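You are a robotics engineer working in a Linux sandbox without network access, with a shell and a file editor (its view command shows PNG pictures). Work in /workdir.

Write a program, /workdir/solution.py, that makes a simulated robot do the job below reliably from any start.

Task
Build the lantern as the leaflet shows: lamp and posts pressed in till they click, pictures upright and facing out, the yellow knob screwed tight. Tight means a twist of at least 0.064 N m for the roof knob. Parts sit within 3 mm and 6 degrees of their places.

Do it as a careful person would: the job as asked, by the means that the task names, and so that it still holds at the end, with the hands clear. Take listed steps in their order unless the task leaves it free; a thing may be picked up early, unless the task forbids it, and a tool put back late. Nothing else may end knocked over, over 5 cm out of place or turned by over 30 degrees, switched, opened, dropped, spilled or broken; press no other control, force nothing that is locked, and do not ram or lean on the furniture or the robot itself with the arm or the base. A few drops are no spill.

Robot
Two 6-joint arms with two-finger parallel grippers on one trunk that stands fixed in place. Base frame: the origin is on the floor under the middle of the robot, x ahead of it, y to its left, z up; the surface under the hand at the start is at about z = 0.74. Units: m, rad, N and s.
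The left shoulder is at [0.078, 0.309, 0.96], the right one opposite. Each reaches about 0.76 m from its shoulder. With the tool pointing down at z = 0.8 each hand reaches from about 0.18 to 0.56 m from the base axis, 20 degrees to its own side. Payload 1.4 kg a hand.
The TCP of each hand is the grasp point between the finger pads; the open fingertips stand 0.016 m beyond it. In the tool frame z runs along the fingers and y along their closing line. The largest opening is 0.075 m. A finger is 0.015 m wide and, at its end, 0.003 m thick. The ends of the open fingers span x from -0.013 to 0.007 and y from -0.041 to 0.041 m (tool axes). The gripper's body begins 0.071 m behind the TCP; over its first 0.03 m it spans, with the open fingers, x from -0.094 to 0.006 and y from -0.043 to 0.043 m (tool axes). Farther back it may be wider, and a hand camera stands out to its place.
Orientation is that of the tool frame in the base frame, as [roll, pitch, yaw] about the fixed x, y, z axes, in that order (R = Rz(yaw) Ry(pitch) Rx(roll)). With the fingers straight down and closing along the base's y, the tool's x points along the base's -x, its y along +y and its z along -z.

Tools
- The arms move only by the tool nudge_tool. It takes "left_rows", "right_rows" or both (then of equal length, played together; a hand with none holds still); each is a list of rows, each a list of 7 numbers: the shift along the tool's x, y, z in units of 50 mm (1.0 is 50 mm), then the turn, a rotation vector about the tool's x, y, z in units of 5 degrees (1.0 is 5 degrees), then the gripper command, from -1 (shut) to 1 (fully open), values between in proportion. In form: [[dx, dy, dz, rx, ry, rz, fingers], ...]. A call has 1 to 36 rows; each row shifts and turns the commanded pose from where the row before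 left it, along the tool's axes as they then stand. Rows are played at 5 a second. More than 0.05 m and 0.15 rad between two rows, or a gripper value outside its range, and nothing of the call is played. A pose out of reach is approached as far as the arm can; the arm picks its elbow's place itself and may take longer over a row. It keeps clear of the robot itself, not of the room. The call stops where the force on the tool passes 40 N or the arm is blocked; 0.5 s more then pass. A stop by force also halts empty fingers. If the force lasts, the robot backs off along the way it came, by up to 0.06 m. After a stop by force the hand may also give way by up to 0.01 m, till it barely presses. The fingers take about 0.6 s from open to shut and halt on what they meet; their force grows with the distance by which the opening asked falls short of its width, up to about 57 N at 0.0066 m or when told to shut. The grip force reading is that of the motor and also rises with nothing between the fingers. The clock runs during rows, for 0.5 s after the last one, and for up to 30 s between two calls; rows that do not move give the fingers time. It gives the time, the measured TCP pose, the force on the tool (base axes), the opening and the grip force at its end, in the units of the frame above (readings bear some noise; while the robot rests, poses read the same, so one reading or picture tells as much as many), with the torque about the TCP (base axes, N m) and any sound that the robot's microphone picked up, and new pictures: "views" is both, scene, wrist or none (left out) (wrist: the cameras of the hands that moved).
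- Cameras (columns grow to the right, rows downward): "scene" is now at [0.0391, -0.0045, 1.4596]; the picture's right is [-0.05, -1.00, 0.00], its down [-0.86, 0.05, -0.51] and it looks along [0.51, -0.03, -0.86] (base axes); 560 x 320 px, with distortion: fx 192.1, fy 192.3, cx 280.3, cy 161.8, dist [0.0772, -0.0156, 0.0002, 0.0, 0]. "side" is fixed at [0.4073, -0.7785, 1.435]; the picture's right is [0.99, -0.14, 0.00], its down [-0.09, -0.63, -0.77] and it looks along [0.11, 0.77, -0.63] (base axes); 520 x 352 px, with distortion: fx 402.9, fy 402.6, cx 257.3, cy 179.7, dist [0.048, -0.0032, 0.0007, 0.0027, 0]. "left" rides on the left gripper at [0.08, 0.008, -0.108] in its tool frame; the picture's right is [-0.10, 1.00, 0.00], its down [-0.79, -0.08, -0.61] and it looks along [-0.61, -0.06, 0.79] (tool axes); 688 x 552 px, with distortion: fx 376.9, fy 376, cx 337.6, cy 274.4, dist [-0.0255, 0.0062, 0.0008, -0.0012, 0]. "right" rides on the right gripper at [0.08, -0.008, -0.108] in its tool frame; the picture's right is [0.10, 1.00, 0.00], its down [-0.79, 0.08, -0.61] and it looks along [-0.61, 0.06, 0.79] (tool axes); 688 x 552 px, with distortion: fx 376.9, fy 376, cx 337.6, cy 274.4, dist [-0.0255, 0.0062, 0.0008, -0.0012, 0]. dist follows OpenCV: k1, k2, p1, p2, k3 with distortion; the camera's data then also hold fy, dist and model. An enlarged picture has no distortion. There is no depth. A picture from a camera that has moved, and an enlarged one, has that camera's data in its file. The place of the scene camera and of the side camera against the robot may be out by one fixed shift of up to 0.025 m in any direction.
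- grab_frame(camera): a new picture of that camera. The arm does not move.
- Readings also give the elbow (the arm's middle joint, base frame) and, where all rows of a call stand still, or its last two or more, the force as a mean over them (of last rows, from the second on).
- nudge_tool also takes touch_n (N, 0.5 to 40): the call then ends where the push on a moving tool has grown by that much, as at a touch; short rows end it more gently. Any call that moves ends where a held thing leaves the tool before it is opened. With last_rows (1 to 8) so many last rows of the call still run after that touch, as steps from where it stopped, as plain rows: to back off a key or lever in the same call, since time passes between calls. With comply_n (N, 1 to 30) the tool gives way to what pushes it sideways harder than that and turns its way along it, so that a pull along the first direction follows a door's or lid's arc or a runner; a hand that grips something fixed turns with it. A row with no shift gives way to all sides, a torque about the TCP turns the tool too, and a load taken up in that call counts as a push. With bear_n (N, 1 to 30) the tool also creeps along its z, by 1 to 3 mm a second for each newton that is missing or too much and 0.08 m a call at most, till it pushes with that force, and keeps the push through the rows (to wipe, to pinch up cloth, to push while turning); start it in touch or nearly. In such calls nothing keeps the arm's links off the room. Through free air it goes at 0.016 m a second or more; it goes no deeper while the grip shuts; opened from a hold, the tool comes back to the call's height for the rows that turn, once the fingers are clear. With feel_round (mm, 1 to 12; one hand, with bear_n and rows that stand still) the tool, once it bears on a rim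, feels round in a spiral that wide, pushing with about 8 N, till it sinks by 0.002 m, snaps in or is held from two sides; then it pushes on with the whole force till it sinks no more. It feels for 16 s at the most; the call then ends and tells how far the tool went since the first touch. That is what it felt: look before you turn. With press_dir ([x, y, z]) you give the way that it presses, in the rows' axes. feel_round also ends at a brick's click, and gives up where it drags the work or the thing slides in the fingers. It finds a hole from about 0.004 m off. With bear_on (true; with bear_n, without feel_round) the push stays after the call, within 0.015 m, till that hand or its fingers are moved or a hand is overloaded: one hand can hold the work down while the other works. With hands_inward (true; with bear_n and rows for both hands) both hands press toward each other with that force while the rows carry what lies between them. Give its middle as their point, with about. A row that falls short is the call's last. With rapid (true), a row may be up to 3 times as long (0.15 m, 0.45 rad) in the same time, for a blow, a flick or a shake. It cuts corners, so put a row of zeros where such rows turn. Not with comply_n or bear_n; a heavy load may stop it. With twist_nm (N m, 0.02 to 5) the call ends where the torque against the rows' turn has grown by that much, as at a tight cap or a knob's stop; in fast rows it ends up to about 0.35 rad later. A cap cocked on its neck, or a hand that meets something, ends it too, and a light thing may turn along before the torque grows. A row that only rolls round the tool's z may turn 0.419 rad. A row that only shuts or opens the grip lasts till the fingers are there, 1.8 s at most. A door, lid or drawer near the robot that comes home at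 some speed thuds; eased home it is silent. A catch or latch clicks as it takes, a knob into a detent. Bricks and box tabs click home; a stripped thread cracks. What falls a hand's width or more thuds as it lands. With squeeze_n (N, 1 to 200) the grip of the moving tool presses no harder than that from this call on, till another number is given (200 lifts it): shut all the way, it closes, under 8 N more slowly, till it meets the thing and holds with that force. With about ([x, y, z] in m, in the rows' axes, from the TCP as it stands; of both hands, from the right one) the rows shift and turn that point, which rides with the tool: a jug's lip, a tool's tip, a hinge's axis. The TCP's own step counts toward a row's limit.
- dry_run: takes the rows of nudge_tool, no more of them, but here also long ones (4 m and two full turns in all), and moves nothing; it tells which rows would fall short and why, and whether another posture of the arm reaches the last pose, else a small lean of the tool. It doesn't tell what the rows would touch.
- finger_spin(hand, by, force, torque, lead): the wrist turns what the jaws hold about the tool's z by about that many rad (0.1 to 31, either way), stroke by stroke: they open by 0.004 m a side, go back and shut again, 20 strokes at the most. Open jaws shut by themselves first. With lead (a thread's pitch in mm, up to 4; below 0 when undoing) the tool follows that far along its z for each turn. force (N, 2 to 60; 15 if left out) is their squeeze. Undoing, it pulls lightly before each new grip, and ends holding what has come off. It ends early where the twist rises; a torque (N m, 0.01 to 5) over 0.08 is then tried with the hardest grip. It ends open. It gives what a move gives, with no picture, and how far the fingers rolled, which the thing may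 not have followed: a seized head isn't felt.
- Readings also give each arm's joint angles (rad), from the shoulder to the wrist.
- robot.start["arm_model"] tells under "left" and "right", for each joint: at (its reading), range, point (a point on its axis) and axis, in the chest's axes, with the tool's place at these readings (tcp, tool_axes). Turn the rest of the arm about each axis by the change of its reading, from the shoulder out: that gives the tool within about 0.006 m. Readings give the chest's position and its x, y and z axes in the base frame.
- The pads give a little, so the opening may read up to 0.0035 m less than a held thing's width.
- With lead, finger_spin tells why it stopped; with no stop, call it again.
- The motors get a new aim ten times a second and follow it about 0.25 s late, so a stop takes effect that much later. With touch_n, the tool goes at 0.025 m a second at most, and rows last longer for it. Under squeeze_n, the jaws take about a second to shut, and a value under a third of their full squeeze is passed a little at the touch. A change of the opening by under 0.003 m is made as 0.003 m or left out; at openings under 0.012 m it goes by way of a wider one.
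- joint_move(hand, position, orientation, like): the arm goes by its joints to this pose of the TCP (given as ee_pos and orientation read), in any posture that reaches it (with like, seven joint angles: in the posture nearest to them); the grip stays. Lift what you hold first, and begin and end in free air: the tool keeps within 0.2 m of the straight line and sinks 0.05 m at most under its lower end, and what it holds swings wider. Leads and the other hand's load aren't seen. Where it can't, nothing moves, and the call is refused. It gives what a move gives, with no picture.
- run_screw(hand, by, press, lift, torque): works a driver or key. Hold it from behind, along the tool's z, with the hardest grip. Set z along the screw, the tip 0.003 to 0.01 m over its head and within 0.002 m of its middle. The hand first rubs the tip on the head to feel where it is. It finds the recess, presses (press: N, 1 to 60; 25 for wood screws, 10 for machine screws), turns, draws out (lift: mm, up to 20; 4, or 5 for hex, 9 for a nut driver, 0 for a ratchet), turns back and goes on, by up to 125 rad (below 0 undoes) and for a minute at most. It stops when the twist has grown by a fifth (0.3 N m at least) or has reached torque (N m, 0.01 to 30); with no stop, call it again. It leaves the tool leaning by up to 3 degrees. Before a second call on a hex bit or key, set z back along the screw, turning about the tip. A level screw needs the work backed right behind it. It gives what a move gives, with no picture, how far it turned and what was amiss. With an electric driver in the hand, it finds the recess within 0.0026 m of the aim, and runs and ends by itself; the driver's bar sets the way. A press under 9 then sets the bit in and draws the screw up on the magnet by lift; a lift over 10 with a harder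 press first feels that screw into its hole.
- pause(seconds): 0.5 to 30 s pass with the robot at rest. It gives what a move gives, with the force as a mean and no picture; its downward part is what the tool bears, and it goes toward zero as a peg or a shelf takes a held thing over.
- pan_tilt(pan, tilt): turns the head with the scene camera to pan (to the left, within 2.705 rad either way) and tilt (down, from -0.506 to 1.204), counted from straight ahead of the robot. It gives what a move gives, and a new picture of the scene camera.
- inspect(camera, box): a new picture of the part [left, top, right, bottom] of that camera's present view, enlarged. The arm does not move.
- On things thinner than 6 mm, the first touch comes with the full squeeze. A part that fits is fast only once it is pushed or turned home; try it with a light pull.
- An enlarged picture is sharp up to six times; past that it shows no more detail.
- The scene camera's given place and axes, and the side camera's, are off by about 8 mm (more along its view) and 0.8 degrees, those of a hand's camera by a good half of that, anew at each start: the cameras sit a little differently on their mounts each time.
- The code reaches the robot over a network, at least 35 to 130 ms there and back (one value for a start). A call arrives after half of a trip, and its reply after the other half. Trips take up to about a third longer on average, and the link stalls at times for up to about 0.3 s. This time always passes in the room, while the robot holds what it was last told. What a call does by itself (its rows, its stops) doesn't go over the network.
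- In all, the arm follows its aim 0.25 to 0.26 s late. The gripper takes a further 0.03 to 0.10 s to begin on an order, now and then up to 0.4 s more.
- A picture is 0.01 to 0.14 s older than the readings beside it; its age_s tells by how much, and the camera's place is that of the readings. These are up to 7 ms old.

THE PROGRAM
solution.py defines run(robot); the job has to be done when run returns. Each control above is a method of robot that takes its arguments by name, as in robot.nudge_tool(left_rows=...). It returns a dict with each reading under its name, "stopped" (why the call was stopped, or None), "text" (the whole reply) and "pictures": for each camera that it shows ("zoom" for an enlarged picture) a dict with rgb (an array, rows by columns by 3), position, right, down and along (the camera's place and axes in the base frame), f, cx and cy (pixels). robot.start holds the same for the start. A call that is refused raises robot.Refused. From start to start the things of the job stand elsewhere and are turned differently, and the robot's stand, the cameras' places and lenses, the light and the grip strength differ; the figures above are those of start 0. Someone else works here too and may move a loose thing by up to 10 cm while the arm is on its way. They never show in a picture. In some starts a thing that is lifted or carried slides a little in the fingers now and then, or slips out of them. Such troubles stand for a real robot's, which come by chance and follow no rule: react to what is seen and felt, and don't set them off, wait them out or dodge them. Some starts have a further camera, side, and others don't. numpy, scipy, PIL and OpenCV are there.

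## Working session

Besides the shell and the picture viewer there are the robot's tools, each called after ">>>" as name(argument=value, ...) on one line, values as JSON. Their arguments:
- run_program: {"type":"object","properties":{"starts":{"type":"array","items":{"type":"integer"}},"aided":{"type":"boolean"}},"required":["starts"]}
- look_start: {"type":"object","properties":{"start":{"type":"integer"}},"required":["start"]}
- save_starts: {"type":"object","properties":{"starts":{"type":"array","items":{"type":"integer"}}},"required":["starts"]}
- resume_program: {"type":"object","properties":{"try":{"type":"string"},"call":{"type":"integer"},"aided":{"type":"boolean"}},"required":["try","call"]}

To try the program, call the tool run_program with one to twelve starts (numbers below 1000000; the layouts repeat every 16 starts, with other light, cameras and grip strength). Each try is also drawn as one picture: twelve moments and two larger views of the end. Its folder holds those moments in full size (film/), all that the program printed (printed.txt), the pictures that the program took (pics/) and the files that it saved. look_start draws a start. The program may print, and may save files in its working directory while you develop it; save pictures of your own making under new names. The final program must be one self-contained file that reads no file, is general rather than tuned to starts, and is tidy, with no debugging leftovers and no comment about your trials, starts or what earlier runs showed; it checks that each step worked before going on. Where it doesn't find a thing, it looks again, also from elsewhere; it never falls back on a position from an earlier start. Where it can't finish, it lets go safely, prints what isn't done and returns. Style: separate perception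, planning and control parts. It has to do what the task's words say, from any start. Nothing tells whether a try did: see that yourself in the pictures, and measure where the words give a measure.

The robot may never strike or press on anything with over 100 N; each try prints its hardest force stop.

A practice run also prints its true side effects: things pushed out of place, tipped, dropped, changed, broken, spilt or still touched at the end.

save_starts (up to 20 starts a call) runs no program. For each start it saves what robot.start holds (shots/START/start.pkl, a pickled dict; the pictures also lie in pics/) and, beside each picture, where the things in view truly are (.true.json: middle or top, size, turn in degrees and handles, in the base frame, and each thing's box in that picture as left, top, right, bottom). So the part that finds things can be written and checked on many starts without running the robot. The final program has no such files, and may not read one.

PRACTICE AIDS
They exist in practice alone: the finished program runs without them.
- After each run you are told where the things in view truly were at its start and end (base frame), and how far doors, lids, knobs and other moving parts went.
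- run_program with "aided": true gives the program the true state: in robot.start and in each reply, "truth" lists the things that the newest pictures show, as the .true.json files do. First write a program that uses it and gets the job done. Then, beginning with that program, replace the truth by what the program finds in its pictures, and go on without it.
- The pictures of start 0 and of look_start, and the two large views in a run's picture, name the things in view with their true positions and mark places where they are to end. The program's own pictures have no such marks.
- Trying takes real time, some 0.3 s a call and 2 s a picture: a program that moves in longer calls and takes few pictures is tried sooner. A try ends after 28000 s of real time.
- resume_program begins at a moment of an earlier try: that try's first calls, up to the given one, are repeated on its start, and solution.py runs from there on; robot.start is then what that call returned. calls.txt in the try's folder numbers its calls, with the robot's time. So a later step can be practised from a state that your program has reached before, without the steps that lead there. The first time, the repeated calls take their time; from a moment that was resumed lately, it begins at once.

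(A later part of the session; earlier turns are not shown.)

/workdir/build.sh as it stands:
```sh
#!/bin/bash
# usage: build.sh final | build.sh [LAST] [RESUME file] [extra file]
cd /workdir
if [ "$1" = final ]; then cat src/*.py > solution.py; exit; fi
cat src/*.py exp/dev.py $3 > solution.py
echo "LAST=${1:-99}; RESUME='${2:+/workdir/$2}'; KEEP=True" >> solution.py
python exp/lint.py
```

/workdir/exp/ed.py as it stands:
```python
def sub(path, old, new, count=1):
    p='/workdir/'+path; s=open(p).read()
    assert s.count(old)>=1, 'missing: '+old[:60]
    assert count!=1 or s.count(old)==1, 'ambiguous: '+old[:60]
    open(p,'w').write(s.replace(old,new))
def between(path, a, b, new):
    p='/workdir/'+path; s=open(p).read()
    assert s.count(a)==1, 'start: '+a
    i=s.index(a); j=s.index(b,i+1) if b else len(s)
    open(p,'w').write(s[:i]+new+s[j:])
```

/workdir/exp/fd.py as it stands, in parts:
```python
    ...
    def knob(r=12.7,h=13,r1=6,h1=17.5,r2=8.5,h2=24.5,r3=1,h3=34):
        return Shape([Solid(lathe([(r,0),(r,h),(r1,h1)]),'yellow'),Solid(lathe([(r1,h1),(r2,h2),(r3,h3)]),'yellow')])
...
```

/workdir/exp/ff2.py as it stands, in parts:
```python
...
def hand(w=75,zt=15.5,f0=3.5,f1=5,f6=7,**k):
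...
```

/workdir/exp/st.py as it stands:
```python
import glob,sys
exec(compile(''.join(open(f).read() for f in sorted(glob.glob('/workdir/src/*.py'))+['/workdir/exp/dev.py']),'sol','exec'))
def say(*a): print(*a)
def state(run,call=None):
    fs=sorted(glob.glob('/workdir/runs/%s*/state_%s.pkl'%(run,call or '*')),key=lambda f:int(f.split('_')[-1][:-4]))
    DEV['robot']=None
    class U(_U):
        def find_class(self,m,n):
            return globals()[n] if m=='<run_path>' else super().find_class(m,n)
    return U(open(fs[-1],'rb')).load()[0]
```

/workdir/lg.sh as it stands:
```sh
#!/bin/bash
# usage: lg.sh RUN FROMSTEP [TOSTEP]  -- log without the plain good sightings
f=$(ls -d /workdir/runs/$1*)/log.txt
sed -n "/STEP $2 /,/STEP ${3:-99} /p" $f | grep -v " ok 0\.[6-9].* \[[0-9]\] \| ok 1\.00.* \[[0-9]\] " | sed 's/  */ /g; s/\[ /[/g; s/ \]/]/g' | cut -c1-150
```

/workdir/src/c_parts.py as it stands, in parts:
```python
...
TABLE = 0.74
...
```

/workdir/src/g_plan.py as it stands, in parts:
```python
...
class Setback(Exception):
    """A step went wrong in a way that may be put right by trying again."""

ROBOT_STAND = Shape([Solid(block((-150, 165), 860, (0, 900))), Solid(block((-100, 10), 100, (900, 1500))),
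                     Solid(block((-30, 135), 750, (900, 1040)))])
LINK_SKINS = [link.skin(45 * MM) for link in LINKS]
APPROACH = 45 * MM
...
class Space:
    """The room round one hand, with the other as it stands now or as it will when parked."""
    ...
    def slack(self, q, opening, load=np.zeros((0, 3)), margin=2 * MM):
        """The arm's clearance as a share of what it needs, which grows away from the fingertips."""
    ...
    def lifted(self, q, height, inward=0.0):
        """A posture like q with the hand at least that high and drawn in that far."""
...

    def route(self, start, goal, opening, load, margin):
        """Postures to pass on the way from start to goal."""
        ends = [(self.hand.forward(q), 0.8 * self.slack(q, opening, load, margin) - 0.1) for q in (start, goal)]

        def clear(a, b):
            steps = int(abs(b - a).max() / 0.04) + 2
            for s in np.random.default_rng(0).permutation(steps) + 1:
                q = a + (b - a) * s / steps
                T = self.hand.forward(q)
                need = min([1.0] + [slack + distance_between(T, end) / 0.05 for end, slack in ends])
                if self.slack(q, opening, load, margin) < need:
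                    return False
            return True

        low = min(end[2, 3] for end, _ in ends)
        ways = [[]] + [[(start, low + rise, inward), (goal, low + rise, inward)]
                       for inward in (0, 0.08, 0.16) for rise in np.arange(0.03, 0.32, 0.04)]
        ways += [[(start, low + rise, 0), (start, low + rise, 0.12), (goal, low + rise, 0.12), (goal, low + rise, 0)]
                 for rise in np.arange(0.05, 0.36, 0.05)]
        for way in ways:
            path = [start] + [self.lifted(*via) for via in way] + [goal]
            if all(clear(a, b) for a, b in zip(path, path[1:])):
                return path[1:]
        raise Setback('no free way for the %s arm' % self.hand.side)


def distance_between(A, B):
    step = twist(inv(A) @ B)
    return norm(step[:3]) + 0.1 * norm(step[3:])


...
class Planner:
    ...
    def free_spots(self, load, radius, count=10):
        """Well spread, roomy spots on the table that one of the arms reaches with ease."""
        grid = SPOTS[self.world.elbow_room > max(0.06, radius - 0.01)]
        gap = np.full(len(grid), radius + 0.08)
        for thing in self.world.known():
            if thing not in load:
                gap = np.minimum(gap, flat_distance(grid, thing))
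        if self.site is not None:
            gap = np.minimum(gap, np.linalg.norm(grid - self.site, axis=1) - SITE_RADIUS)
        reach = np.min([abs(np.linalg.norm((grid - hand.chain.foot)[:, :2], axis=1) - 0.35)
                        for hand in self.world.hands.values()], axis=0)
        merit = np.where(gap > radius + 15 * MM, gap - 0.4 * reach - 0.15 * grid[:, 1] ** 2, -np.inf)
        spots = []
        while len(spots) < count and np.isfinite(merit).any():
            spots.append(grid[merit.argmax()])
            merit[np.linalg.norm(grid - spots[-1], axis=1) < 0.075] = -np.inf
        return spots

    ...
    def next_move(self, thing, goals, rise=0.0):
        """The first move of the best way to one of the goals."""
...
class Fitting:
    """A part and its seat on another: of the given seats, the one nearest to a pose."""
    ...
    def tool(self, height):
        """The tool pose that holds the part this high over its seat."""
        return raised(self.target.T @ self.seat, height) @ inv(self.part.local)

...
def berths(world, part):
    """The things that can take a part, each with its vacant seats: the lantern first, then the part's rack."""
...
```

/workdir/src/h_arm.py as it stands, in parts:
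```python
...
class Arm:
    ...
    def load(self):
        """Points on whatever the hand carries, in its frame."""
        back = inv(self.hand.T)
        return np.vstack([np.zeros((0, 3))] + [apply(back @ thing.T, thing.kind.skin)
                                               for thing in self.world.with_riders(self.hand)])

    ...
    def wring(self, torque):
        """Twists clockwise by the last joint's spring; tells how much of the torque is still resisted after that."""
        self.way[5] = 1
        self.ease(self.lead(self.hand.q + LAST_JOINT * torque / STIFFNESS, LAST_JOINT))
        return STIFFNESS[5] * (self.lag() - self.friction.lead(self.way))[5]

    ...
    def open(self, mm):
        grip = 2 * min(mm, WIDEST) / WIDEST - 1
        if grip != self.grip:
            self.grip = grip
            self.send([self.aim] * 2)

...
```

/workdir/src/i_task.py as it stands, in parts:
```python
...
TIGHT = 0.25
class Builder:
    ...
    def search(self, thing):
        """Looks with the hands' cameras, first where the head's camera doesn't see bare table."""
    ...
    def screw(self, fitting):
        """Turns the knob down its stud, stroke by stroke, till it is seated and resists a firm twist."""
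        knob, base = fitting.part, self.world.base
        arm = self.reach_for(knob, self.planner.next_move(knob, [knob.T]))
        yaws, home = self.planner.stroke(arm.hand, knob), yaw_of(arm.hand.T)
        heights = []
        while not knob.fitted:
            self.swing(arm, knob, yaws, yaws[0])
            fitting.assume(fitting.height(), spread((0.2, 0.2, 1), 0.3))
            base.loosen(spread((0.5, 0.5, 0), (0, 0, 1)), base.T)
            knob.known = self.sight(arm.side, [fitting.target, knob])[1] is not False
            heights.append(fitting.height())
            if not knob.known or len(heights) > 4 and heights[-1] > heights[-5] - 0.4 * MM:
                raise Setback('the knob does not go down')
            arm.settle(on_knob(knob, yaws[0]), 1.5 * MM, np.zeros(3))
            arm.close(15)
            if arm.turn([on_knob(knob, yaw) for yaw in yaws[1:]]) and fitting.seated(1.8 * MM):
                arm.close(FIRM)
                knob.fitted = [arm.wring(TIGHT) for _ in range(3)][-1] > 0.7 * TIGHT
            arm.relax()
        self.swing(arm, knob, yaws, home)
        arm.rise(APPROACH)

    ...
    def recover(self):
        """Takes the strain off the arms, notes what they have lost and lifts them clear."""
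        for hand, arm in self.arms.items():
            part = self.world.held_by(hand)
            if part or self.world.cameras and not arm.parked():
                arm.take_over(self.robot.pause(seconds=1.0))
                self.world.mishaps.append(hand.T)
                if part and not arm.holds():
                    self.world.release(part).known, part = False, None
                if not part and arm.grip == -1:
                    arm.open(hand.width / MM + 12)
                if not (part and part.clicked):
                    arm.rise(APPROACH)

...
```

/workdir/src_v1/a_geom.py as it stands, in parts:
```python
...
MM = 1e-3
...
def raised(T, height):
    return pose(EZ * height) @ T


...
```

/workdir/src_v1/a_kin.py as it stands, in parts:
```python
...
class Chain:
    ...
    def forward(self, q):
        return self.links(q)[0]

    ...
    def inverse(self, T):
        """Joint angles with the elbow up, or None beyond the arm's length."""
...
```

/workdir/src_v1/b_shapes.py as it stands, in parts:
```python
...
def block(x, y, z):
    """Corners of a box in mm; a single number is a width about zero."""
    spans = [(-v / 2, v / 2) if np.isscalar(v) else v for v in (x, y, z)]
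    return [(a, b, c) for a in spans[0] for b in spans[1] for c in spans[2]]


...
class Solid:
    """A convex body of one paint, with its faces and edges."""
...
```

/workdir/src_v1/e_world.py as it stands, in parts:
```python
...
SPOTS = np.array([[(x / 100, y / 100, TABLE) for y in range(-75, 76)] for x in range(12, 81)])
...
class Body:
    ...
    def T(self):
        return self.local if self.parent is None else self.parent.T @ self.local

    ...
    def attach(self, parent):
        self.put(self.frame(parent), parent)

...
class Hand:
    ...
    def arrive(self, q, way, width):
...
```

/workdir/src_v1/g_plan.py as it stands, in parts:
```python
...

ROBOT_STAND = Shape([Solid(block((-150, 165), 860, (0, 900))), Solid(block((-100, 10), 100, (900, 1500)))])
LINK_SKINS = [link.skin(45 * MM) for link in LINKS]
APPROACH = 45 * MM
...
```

>>> run_program(starts=[1,2,3,4])

```text
start 1: the program ran to its end; ended at 524 s after 268 calls; force stops 0; side effects: none; picture: runs/036_start1/film.png
truly, at the start (base frame, m): lantern base middle [0.391, 0.0, 0.753], turned 72.0 degrees; picture panel middle [0.45, -0.18, 0.789], turned -90.0 degrees; picture panel middle [0.51, -0.18, 0.789], turned -90.0 degrees; picture panel middle [0.45, -0.29, 0.789], turned -90.0 degrees; picture panel middle [0.51, -0.29, 0.789], turned -90.0 degrees; lantern roof middle [0.321, -0.195, 0.772], turned 72.0 degrees; corner post middle [0.48, 0.295, 0.798], turned -90.0 degrees; corner post middle [0.48, 0.245, 0.798], turned -90.0 degrees; corner post middle [0.48, 0.195, 0.798], turned -90.0 degrees; corner post middle [0.48, 0.145, 0.798], turned -90.0 degrees; candle lamp middle [0.416, 0.344, 0.758], turned -90.0 degrees; roof knob middle [0.547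, 0.167, 0.752], turned 44.0 degrees; leaflet middle [0.695, -0.129, 0.873], turned -76.0 degrees
truly, at the end (base frame, m): lantern base middle [0.299, -0.091, 0.753], turned 51.0 degrees; picture panel middle [0.45, -0.18, 0.789], turned -90.0 degrees; picture panel middle [0.51, -0.18, 0.789], turned -90.0 degrees; picture panel middle [0.45, -0.29, 0.789], turned -90.0 degrees; picture panel middle [0.51, -0.29, 0.789], turned -90.0 degrees; lantern roof middle [0.3, -0.563, 0.772], turned -18.0 degrees; corner post middle [0.48, 0.295, 0.798], turned -90.0 degrees; corner post middle [0.48, 0.246, 0.798], turned -90.0 degrees; corner post middle [0.358, -0.085, 0.806], turned -128.0 degrees; corner post middle [0.292, -0.032, 0.806], turned 141.0 degrees; candle lamp middle [0.299, -0.091, 0.783], turned 141.0 degrees; roof knob middle [0.547, 0.167, 0.752], turned 44.0 degrees; cap block middle [0.37, -0.78, 0.755], turned -90.0 degrees
Setback: no free way for the left arm
Setback: no free way for the left arm
Setback: no free way for the left arm
Setback: no free way for the left arm
Setback: no free way for the left arm
Setback: no free way for the left arm
GAVE UP post 3
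END real 482s cpu 34s

start 2: the program ran to its end; ended at 1407 s after 637 calls; force stops 0; side effects: none; picture: runs/036_start2/film.png
truly, at the start (base frame, m): lantern base middle [0.345, -0.028, 0.753], turned -36.0 degrees; picture panel middle [0.45, -0.18, 0.789], turned -90.0 degrees; picture panel middle [0.51, -0.18, 0.789], turned -90.0 degrees; picture panel middle [0.45, -0.29, 0.789], turned -90.0 degrees; picture panel middle [0.51, -0.29, 0.789], turned -90.0 degrees; lantern roof middle [0.337, -0.291, 0.772], turned -97.0 degrees; corner post middle [0.48, 0.295, 0.798], turned -90.0 degrees; corner post middle [0.48, 0.245, 0.798], turned -90.0 degrees; corner post middle [0.48, 0.195, 0.798], turned -90.0 degrees; corner post middle [0.48, 0.145, 0.798], turned -90.0 degrees; candle lamp middle [0.487, 0.035, 0.758], turned 89.0 degrees; roof knob middle [0.587, 0.259, 0.752], turned 145.0 degrees; leaflet middle [0.708, -0.124, 0.873], turned -76.0 degrees
truly, at the end (base frame, m): lantern base middle [0.277, -0.088, 0.753], turned -17.0 degrees; picture panel middle [0.237, -0.076, 0.811], turned -107.0 degrees; picture panel middle [0.29, -0.048, 0.811], turned 163.0 degrees; picture panel middle [0.317, -0.101, 0.811], turned 73.0 degrees; picture panel middle [0.265, -0.129, 0.811], turned -17.0 degrees; lantern roof middle [0.278, -0.088, 0.883], turned -18.0 degrees; corner post middle [0.305, -0.141, 0.806], turned 164.0 degrees; corner post middle [0.225, -0.116, 0.806], turned 163.0 degrees; corner post middle [0.33, -0.061, 0.806], turned -106.0 degrees; corner post middle [0.25, -0.036, 0.806], turned 162.0 degrees; candle lamp middle [0.277, -0.088, 0.783], turned -107.0 degrees; roof knob middle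 [0.278, -0.088, 0.921], turned 24.0 degrees; cap block middle [0.37, -0.78, 0.755], turned -90.0 degrees
Setback: no free way for the right arm
END real 1511s cpu 51s

start 3: the program ran to its end; ended at 657 s after 321 calls; force stops 0; side effects: none; picture: runs/036_start3/film.png
truly, at the start (base frame, m): lantern base middle [0.367, 0.247, 0.753], turned -93.0 degrees; picture panel middle [0.45, -0.28, 0.789], turned -90.0 degrees; picture panel middle [0.51, -0.28, 0.789], turned -90.0 degrees; picture panel middle [0.45, -0.39, 0.789], turned -90.0 degrees; picture panel middle [0.51, -0.39, 0.789], turned -90.0 degrees; lantern roof middle [0.32, -0.219, 0.772], turned -103.0 degrees; corner post middle [0.48, 0.195, 0.798], turned -90.0 degrees; corner post middle [0.48, 0.145, 0.798], turned -90.0 degrees; corner post middle [0.48, 0.095, 0.798], turned -90.0 degrees; corner post middle [0.48, 0.045, 0.798], turned -90.0 degrees; candle lamp middle [0.498, -0.096, 0.758], turned -29.0 degrees; roof knob middle [0.573, 0.2, 0.752], turned 122.0 degrees
truly, at the end (base frame, m): lantern base middle [0.265, -0.068, 0.753], turned -73.0 degrees; picture panel middle [0.45, -0.28, 0.789], turned -90.0 degrees; picture panel middle [0.51, -0.28, 0.789], turned -90.0 degrees; picture panel middle [0.45, -0.39, 0.789], turned -90.0 degrees; picture panel middle [0.51, -0.39, 0.789], turned -90.0 degrees; lantern roof middle [0.261, -0.592, 0.772], turned 167.0 degrees; corner post middle [0.481, 0.194, 0.798], turned -90.0 degrees; corner post middle [0.237, -0.12, 0.806], turned 109.0 degrees; corner post middle [0.318, -0.095, 0.806], turned -162.0 degrees; corner post middle [0.293, -0.015, 0.806], turned -161.0 degrees; candle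 lamp middle [0.265, -0.068, 0.783], turned -73.0 degrees; roof knob middle [0.573, 0.2, 0.752], turned 122.0 degrees
Setback: no free way for the left arm
Setback: no free way for the left arm
Setback: no free way for the left arm
Setback: no free way for the left arm
Setback: no free way for the left arm
Setback: no free way for the left arm
GAVE UP post 4
END real 616s cpu 40s

start 4: the program ran to its end; ended at 1334 s after 615 calls; force stops 0; side effects: none; picture: runs/036_start4/film.png
truly, at the start (base frame, m): lantern base middle [0.463, -0.048, 0.753], turned -108.0 degrees; picture panel middle [0.45, -0.23, 0.789], turned -90.0 degrees; picture panel middle [0.51, -0.23, 0.789], turned -90.0 degrees; picture panel middle [0.45, -0.34, 0.789], turned -90.0 degrees; picture panel middle [0.51, -0.34, 0.789], turned -90.0 degrees; lantern roof middle [0.297, -0.314, 0.772], turned -150.0 degrees; corner post middle [0.48, 0.245, 0.798], turned -90.0 degrees; corner post middle [0.48, 0.195, 0.798], turned -90.0 degrees; corner post middle [0.48, 0.145, 0.798], turned -90.0 degrees; corner post middle [0.48, 0.095, 0.798], turned -90.0 degrees; candle lamp middle [0.374, 0.312, 0.758], turned 142.0 degrees; roof knob middle [0.282, -0.07, 0.752], turned -121.0 degrees; leaflet middle [0.698, 0.043, 0.873], turned -79.0 degrees
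truly, at the end (base frame, m): lantern base middle [0.264, -0.083, 0.753], turned -88.0 degrees; picture panel middle [0.222, -0.084, 0.811], turned -88.0 degrees; picture panel middle [0.262, -0.041, 0.811], turned -178.0 degrees; picture panel middle [0.306, -0.082, 0.811], turned 92.0 degrees; picture panel middle [0.265, -0.126, 0.811], turned 2.0 degrees; lantern roof middle [0.264, -0.083, 0.883], turned 1.0 degrees; corner post middle [0.221, -0.043, 0.806], turned -178.0 degrees; corner post middle [0.223, -0.127, 0.806], turned -178.0 degrees; corner post middle [0.307, -0.124, 0.806], turned -178.0 degrees; corner post middle [0.305, -0.04, 0.806], turned -178.0 degrees; candle lamp middle [0.264, -0.083, 0.783], turned -178.0 degrees; roof knob middle [0.264, -0.083, 0.921], turned -86.0 degrees
Setback: no free way for the right arm
END real 1454s cpu 47s
```

View /workdir/runs/036_start2/film.png

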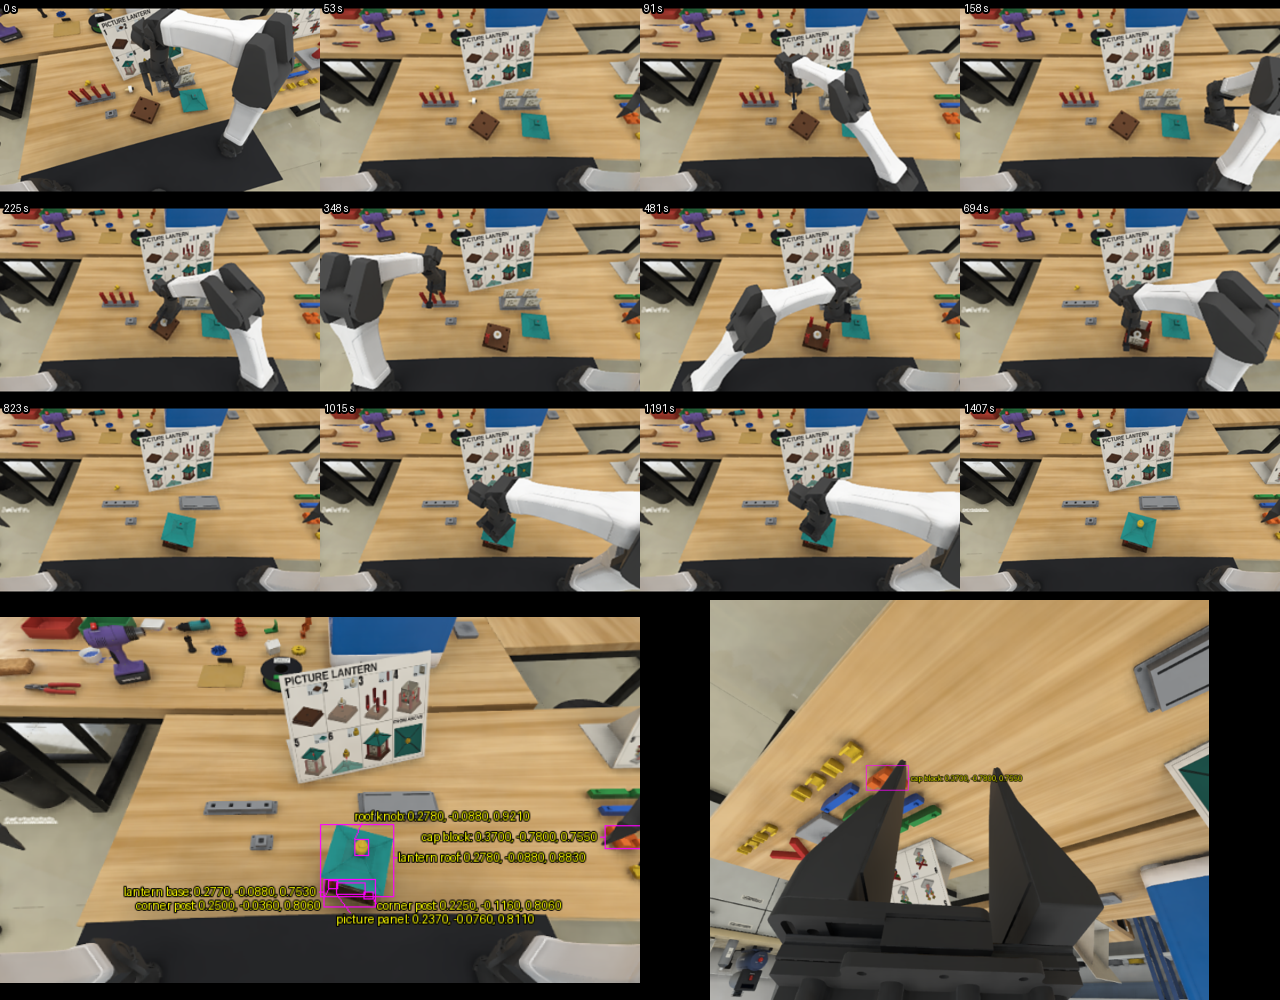

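```bash
cd /workdir && ./lg.sh 036_start1 7 | head -16; echo; ./lg.sh 036_start2 14 | grep -v "settle" | cut -c1-120 | head -70
```

```text
[222] STEP 7 post 3 real 380s
[223] PLAN post from [473.9 244.7 797.8] left w16 c=0.4 tilt -20 yaw 0 -> [232.4 -98. 766.] 0.1s
[227] settle [0.9] [0.2 -0.8 1.1] [0. -0.2 0.1]
[229] settle [0.9] [-0.5 0.9 -1.4] [0.1 0.1 0.4]
[232] closed 15.4 
[234] hold w 15.4 [0. 0. -0.1 0.4 -0. 0.1] [True]
[234] SETBACK no free way for the left arm
[239] hold w 15.4 [0. 0. -0.1 -0. -0. 0.1] [True]
[239] SETBACK no free way for the left arm
[244] hold w 15.4 [0. 0. -0. -0. -0. 0.1] [True]
[244] SETBACK no free way for the left arm
[249] hold w 15.4 [0. 0. -0. -0. -0. 0.] [True]
[249] SETBACK no free way for the left arm
[254] hold w 15.4 [0. -0. -0. -0. 0. 0.1] [True]
[254] SETBACK no free way for the left arm
[259] hold w 15.4 [0. -0. -0. -0. 0. 0.] [True]

[426] STEP 14 the knob real 821s
[428] PLAN knob from [595.3 262.3 752.4] left w25 c=2.2 tilt -35 yaw -34 -> [322.3 486. 752.3] STAGE 5.0s
[440] closed 25.0 
[442] hold w 25.0 [-0.4 -0. -0.3 0.2 -0.2 -0.] [True]
[445] hold w 25.0 [0. 0. -0.1 0. -0.2 -0.1] [True]
[453] PLAN knob from [328.1 469.8 752.4] left w25 c=0.7 tilt 30 yaw -64 -> [390. 60. 740.] 0.6s
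[463] closed 25.0 
[465] hold w 25.0 [-0.1 0. -0.3 0.3 -0.2 0.4] [True]
[467] hold w 25.0 [0.1 -0.3 -0.1 -1.7 0.1 -1.2] [True]
[477] PLAN knob from [390.8 62.3 757.1] right w25 c=1.8 tilt -0 yaw 149 -> [285. -89.3 904.8] 0.2s
[495] closed 24.5 
[497] hold w 24.5 [0.7 -0. -0.2 -0. 0.4 -0.2] [True]
[499] watch [-2.4 -1.3 27.3 -0.2 0.7 0.8] aside 2.4
[502] watch [-0.3 -0.1 14.9 -0.1 0.1 -0.3] aside 0.3
[504] push 3 [-0.2 0.3 -0.4]
[505] push 5 [-0.3 0.4 -0.6]
[506] watch [0.2 0.1 7.7 0.2 -0.3 -0.1] aside 0.2
[510] left True False [0. 0.3 8.2 0.1 0.1 -0.]
[510] PLAN knob from [285.7 -90.3 930.6] right w25 c=1.0 tilt 0 yaw 135 -> [285.7 -90.4 912.9] 0.1s
[517] stroke 35
[522] closed 25.2 [-0.1 -0. 62.]
[529] closed 24.7 [-0.1 -0. 61.4]
[536] closed 24.5 [-0.1 -0. 60.9]
[543] closed 24.7 [-0.1 -0. 60.3]
[550] closed 24.8 [-0.1 -0. 59.6]
[558] closed 25.2 [-0.1 -0. 59.]
[565] closed 25.2 [-0.1 -0. 58.2]
[572] closed 25.2 [-0.1 -0. 57.7]
[579] closed 25.2 [-0.1 -0.1 57.]
[586] closed 25.0 [-0.1 -0. 56.3]
[594] closed 24.7 [-0.1 -0. 55.8]
[601] closed 24.5 [-0.1 -0. 55.1]
[602] >> nudge_tool ['stopped in row 26 (right hand): the torque grew by the amount asked; the commanded pose is now the
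[603] SETBACK the right arm was stopped: stopped in row 26 (right hand): the torque grew by th
[604] closed 24.0 [-0.1 -0. 55.1]
[605] wring 0.10 moved 17 mrad
[606] wring 0.20 moved 5 mrad
[607] wring 0.13 moved 14 mrad
[613] closed 25.0 [-0. -0. 54.7]
[614] >> nudge_tool ['stopped in row 3 (right hand): the torque grew by the amount asked; the commanded pose is now the 
[615] SETBACK the right arm was stopped: stopped in row 3 (right hand): the torque grew by the
[616] closed 25.2 [-0. -0. 54.7]
[617] wring 0.09 moved 17 mrad
[618] wring 0.13 moved 13 mrad
[619] wring 0.14 moved 12 mrad
[625] closed 25.2 [-0.1 -0. 54.5]
[626] >> nudge_tool ['stopped in row 6 (right hand): the torque grew by the amount asked; the commanded pose is now the 
[627] SETBACK the right arm was stopped: stopped in row 6 (right hand): the torque grew by the
[628] closed 24.1 [-0.1 -0. 54.5]
[629] wring 0.13 moved 13 mrad
[630] wring 0.23 moved 3 mrad
[631] wring 0.25 moved 0 mrad
[635] ALL DONE
```

```bash
cd /workdir && python - <<'E'
exec(open('exp/st.py').read())
b=state('036_start1',222); w=b.world; h=w.hands['left']; p=w.posts[2]; arm=b.arms[h]
np.set_printoptions(precision=2)
t,seats=berths(w,p)[0]
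m=b.planner.next_move(p,[t.T@s for s in seats],.012)
h.arrive(h.inverse(m.grasp.tool),h.way,.016); p.attach(h); h.arrive(h.inverse(raised(m.grasp.tool,.045)),h.way,.016)
f=Fitting(p,t,seats,m.goal); g=h.inverse(f.tool(.026)); sp=Space(w,h,[p]); L=arm.load()
print(h.q,g,sp.slack(h.q,16,L,.015),sp.slack(g,16,L,.015))
for dz in (0,.02,.04,.06,.08,.1): print(dz,sp.slack(sp.lifted(h.q,h.T[2,3]+dz),16,L,.015),sp.slack(sp.lifted(g,h.forward(g)[2,3]+dz),16,L,.015),h.forward(sp.lifted(g,h.forward(g)[2,3]+dz))[:3,3])
for o in sp.obstacles:
    s2=Space(w,h,[p]); s2.obstacles=[o]; v=s2.slack(g,16,L,.015)
    if v<1.5: print(o[2],v)
E
grep -B6 -A3 "no free way" runs/036_start[24]/log.txt | grep -v " v[0-9]" | cut -c18-150
```

```text
  PLAN post from [473.92 244.74 797.79] left w16 c=0.4 tilt -20 yaw 0 -> [232.17 -97.95 766.03]  0.2s
[0.13 0.44 1.65 0.68 1.6  0.13] [ 1.11  0.59  1.44  0.94  1.22 -1.1 ] 2.0088421504203264 0.8076096243072892
0 2.0088421504203264 0.8076096243072892 [ 0.23 -0.1   0.88]
0.02 2.2222222222222223 0.788088807564672 [ 0.23 -0.1   0.89]
0.04 2.2222222222222223 0.7561466174323588 [ 0.23 -0.1   0.91]
0.06 2.2222222222222223 0.7224109570459146 [ 0.23 -0.1   0.93]
0.08 2.2222222222222223 0.6868831207487796 [ 0.23 -0.1   0.95]
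0.1 2.2222222222222223 0.6492348182526672 [ 0.23 -0.1   0.97]
[ 0.29 -0.09  0.75] 0.9316377825280646
[0.01 0.   0.75] 0.8076096243072892
og.txt-[387] STEP 13 the roof real 761s
og.txt-[391]   PLAN roof from [ 348.8 -290.3  772.7] right w26 c=0.3 tilt -20 yaw -7 -> [287.8 -88.  850. ]  0.1s
og.txt:[392]   SETBACK no free way for the right arm

og.txt-[414] STEP 13 the roof real 782s
og.txt-[418]   PLAN roof from [ 297.7 -311.5  772.4] right w26 c=0.4 tilt -20 yaw -60 -> [265.5 -80.1 850. ]  0.1s
og.txt:[419]   SETBACK no free way for the right arm
```

```bash
cd /workdir && python - <<'E'
exec(open('/workdir/exp/ed.py').read())
P='src/g_plan.py'
sub(P,"""Solid(block((-100, 10), 100, (900, 1500))),
                     Solid(block((-30, 135), 750, (900, 1040)))])""","""Solid(block((-100, 10), 100, (900, 1500)))]
                    + [Solid(block((-30, 135), y, (900, 1040))) for y in ((-375, -235), (235, 375))])""")
between(P,"    def route(self","def distance_between",'''    def route(self, start, goal, opening, load, margin):
        """Postures to pass on the way from start to goal, with less than the margin only if it has to be."""
        ends = [(self.hand.forward(q), 0.8 * self.slack(q, opening, load, margin) - 0.1) for q in (start, goal)]

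        def clear(a, b):
            steps = int(abs(b - a).max() / 0.04) + 2
            for s in np.random.default_rng(0).permutation(steps) + 1:
                q = a + (b - a) * s / steps
                T = self.hand.forward(q)
                need = min([1.0] + [min(slack, 1.3 * slack) + distance_between(T, end) / 0.05 for end, slack in ends])
                if self.slack(q, opening, load, margin) < need:
                    return False
            return True

        low = min(end[2, 3] for end, _ in ends)
        ways = [[]] + [[(start, low + rise, inward), (goal, low + rise, inward)]
                       for inward in (0, 0.08, 0.16) for rise in np.arange(0.03, 0.32, 0.04)]
        ways += [[(start, low + rise, 0), (start, low + rise, 0.12), (goal, low + rise, 0.12), (goal, low + rise, 0)]
                 for rise in np.arange(0.05, 0.36, 0.05)]
        for way in ways:
            path = [start] + [self.lifted(*via) for via in way] + [goal]
            if all(clear(a, b) for a, b in zip(path, path[1:])):
                return path[1:]
        if margin < 4 * MM:
            raise Setback('no free way for the %s arm' % self.hand.side)
        return self.route(start, goal, opening, load, margin / 2)


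''')
sub(P,"""        grid = SPOTS[self.world.elbow_room > max(0.06, radius - 0.01)]
        gap = np.full(len(grid), radius + 0.08)
""","""        roomy = self.world.elbow_room > max(0.06, radius - 0.01)
        grid, gap = SPOTS[roomy], np.minimum(0.7 * self.world.elbow_room[roomy] + 0.8 * radius, radius + 0.08)
""")
P='src/i_task.py'
sub(P,"""                knob.fitted = [arm.wring(TIGHT) for _ in range(3)][-1] > 0.7 * TIGHT
""","""                knob.fitted = any(min(arm.wring(TIGHT), arm.wring(TIGHT)) > 0.7 * TIGHT for _ in range(6))
""")
sub(P,"""                if not (part and part.clicked):
                    arm.rise(APPROACH)""","""                if not (part and part.clicked) and hand.T[2, 3] < TABLE + 0.21:
                    arm.rise(APPROACH)""")
E
cat > sm.sh <<'E'
#!/bin/bash
# usage: sm.sh RUN -- oddities of each start of a run
for f in /workdir/runs/$1*/log.txt; do echo "== $(basename $(dirname $f))"; python /workdir/exp/sm.py $f; done
E
cat > exp/sm.py <<'E'
import sys,re,numpy as np
step='';out=[];L=open(sys.argv[1]).read().split('\n');pushes=0;n=0;wr=[]
def nums(s): return np.array([float(x) for x in re.findall(r'-?\d+\.\d*',s)])
for l in L:
    l=re.sub(r' +',' ',l).replace('[ ','[').replace(' ]',']'); show=False
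    if ' STEP ' in l: step=l.split()[2]; pushes=0
    if 'SETBACK' in l and 'torque' not in l or 'SEARCH' in l or 'REFUSED' in l or 'GAVE' in l: show=True
    if '>>' in l and 'torque' not in l and not re.search(r"\['heard: [^']*(snap|click)[^']*'\]",l): show=True
    if 'NOT SEEN' in l and not re.search(r'/(\d|1\d|2[0-4]) ',l): show=True
    m=re.search(r' ok [\d./]+ \[(\d+)',l)
    if m and int(m.group(1))>45: show=True
    if ' hold ' in l and abs(nums(l)[1:]).max()>3: show=True
    if ' left ' in l and re.search(r'left (True|False) (True|False)',l) and step!='14' and step!='3' and (abs(nums(l)).max()>1.5 or 'left False' in l): show=True
    if ' watch ' in l:
        if 'push 5' in last and (nums(l)[2]>{'3':6,'13':5,'14':9.3}.get(step,9 if int(step)<9 else 89) or nums(l)[6]>3): show=True
    if 'push 26' in l: show=True
    if 'wring' in l: wr.append(l.split()[2])
    if ' v' not in l[:8] and ' hold ' not in l: last=l
    if show:
        n+=1
        if n<=int(sys.argv[2] if len(sys.argv)>2 else 14): print('s'+step,l[:135])
print('odd',n,'wring',' '.join(wr),'DONE' if any('ALL DONE' in l for l in L) else 'FAILED')
E
chmod +x sm.sh; ./sm.sh 036; ./build.sh
```

```text
== 036_start1
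s7 [234] SETBACK no free way for the left arm
s7 [239] SETBACK no free way for the left arm
s7 [244] SETBACK no free way for the left arm
s7 [249] SETBACK no free way for the left arm
s7 [254] SETBACK no free way for the left arm
s7 [259] SETBACK no free way for the left arm
s7 [259] GAVE UP post 3
odd 7 wring  FAILED
== 036_start2
s13 [392] SETBACK no free way for the right arm
odd 1 wring 0.10 0.20 0.13 0.09 0.13 0.14 0.13 0.23 0.25 DONE
== 036_start3
s3 [89] watch [0.3 -0. 8.3 -0.1 -0.1 0.] aside 0.3
s7 [271] left True True [0.2 -0.6 -0.9 0.1 0.4 -1.8]
s8 [287] SETBACK no free way for the left arm
s8 [292] SETBACK no free way for the left arm
s8 [297] SETBACK no free way for the left arm
s8 [302] SETBACK no free way for the left arm
s8 [307] SETBACK no free way for the left arm
s8 [312] SETBACK no free way for the left arm
s8 [312] GAVE UP post 4
odd 9 wring  FAILED
== 036_start4
s3 [86] watch [0.2 -0.6 8.3 -0.7 0.4 0.3] aside 0.7
s3 [120] push 26 [-2.3 -0.6 -2.2]
s13 [419] SETBACK no free way for the right arm
odd 3 wring 0.19 0.19 0.25 DONE
```

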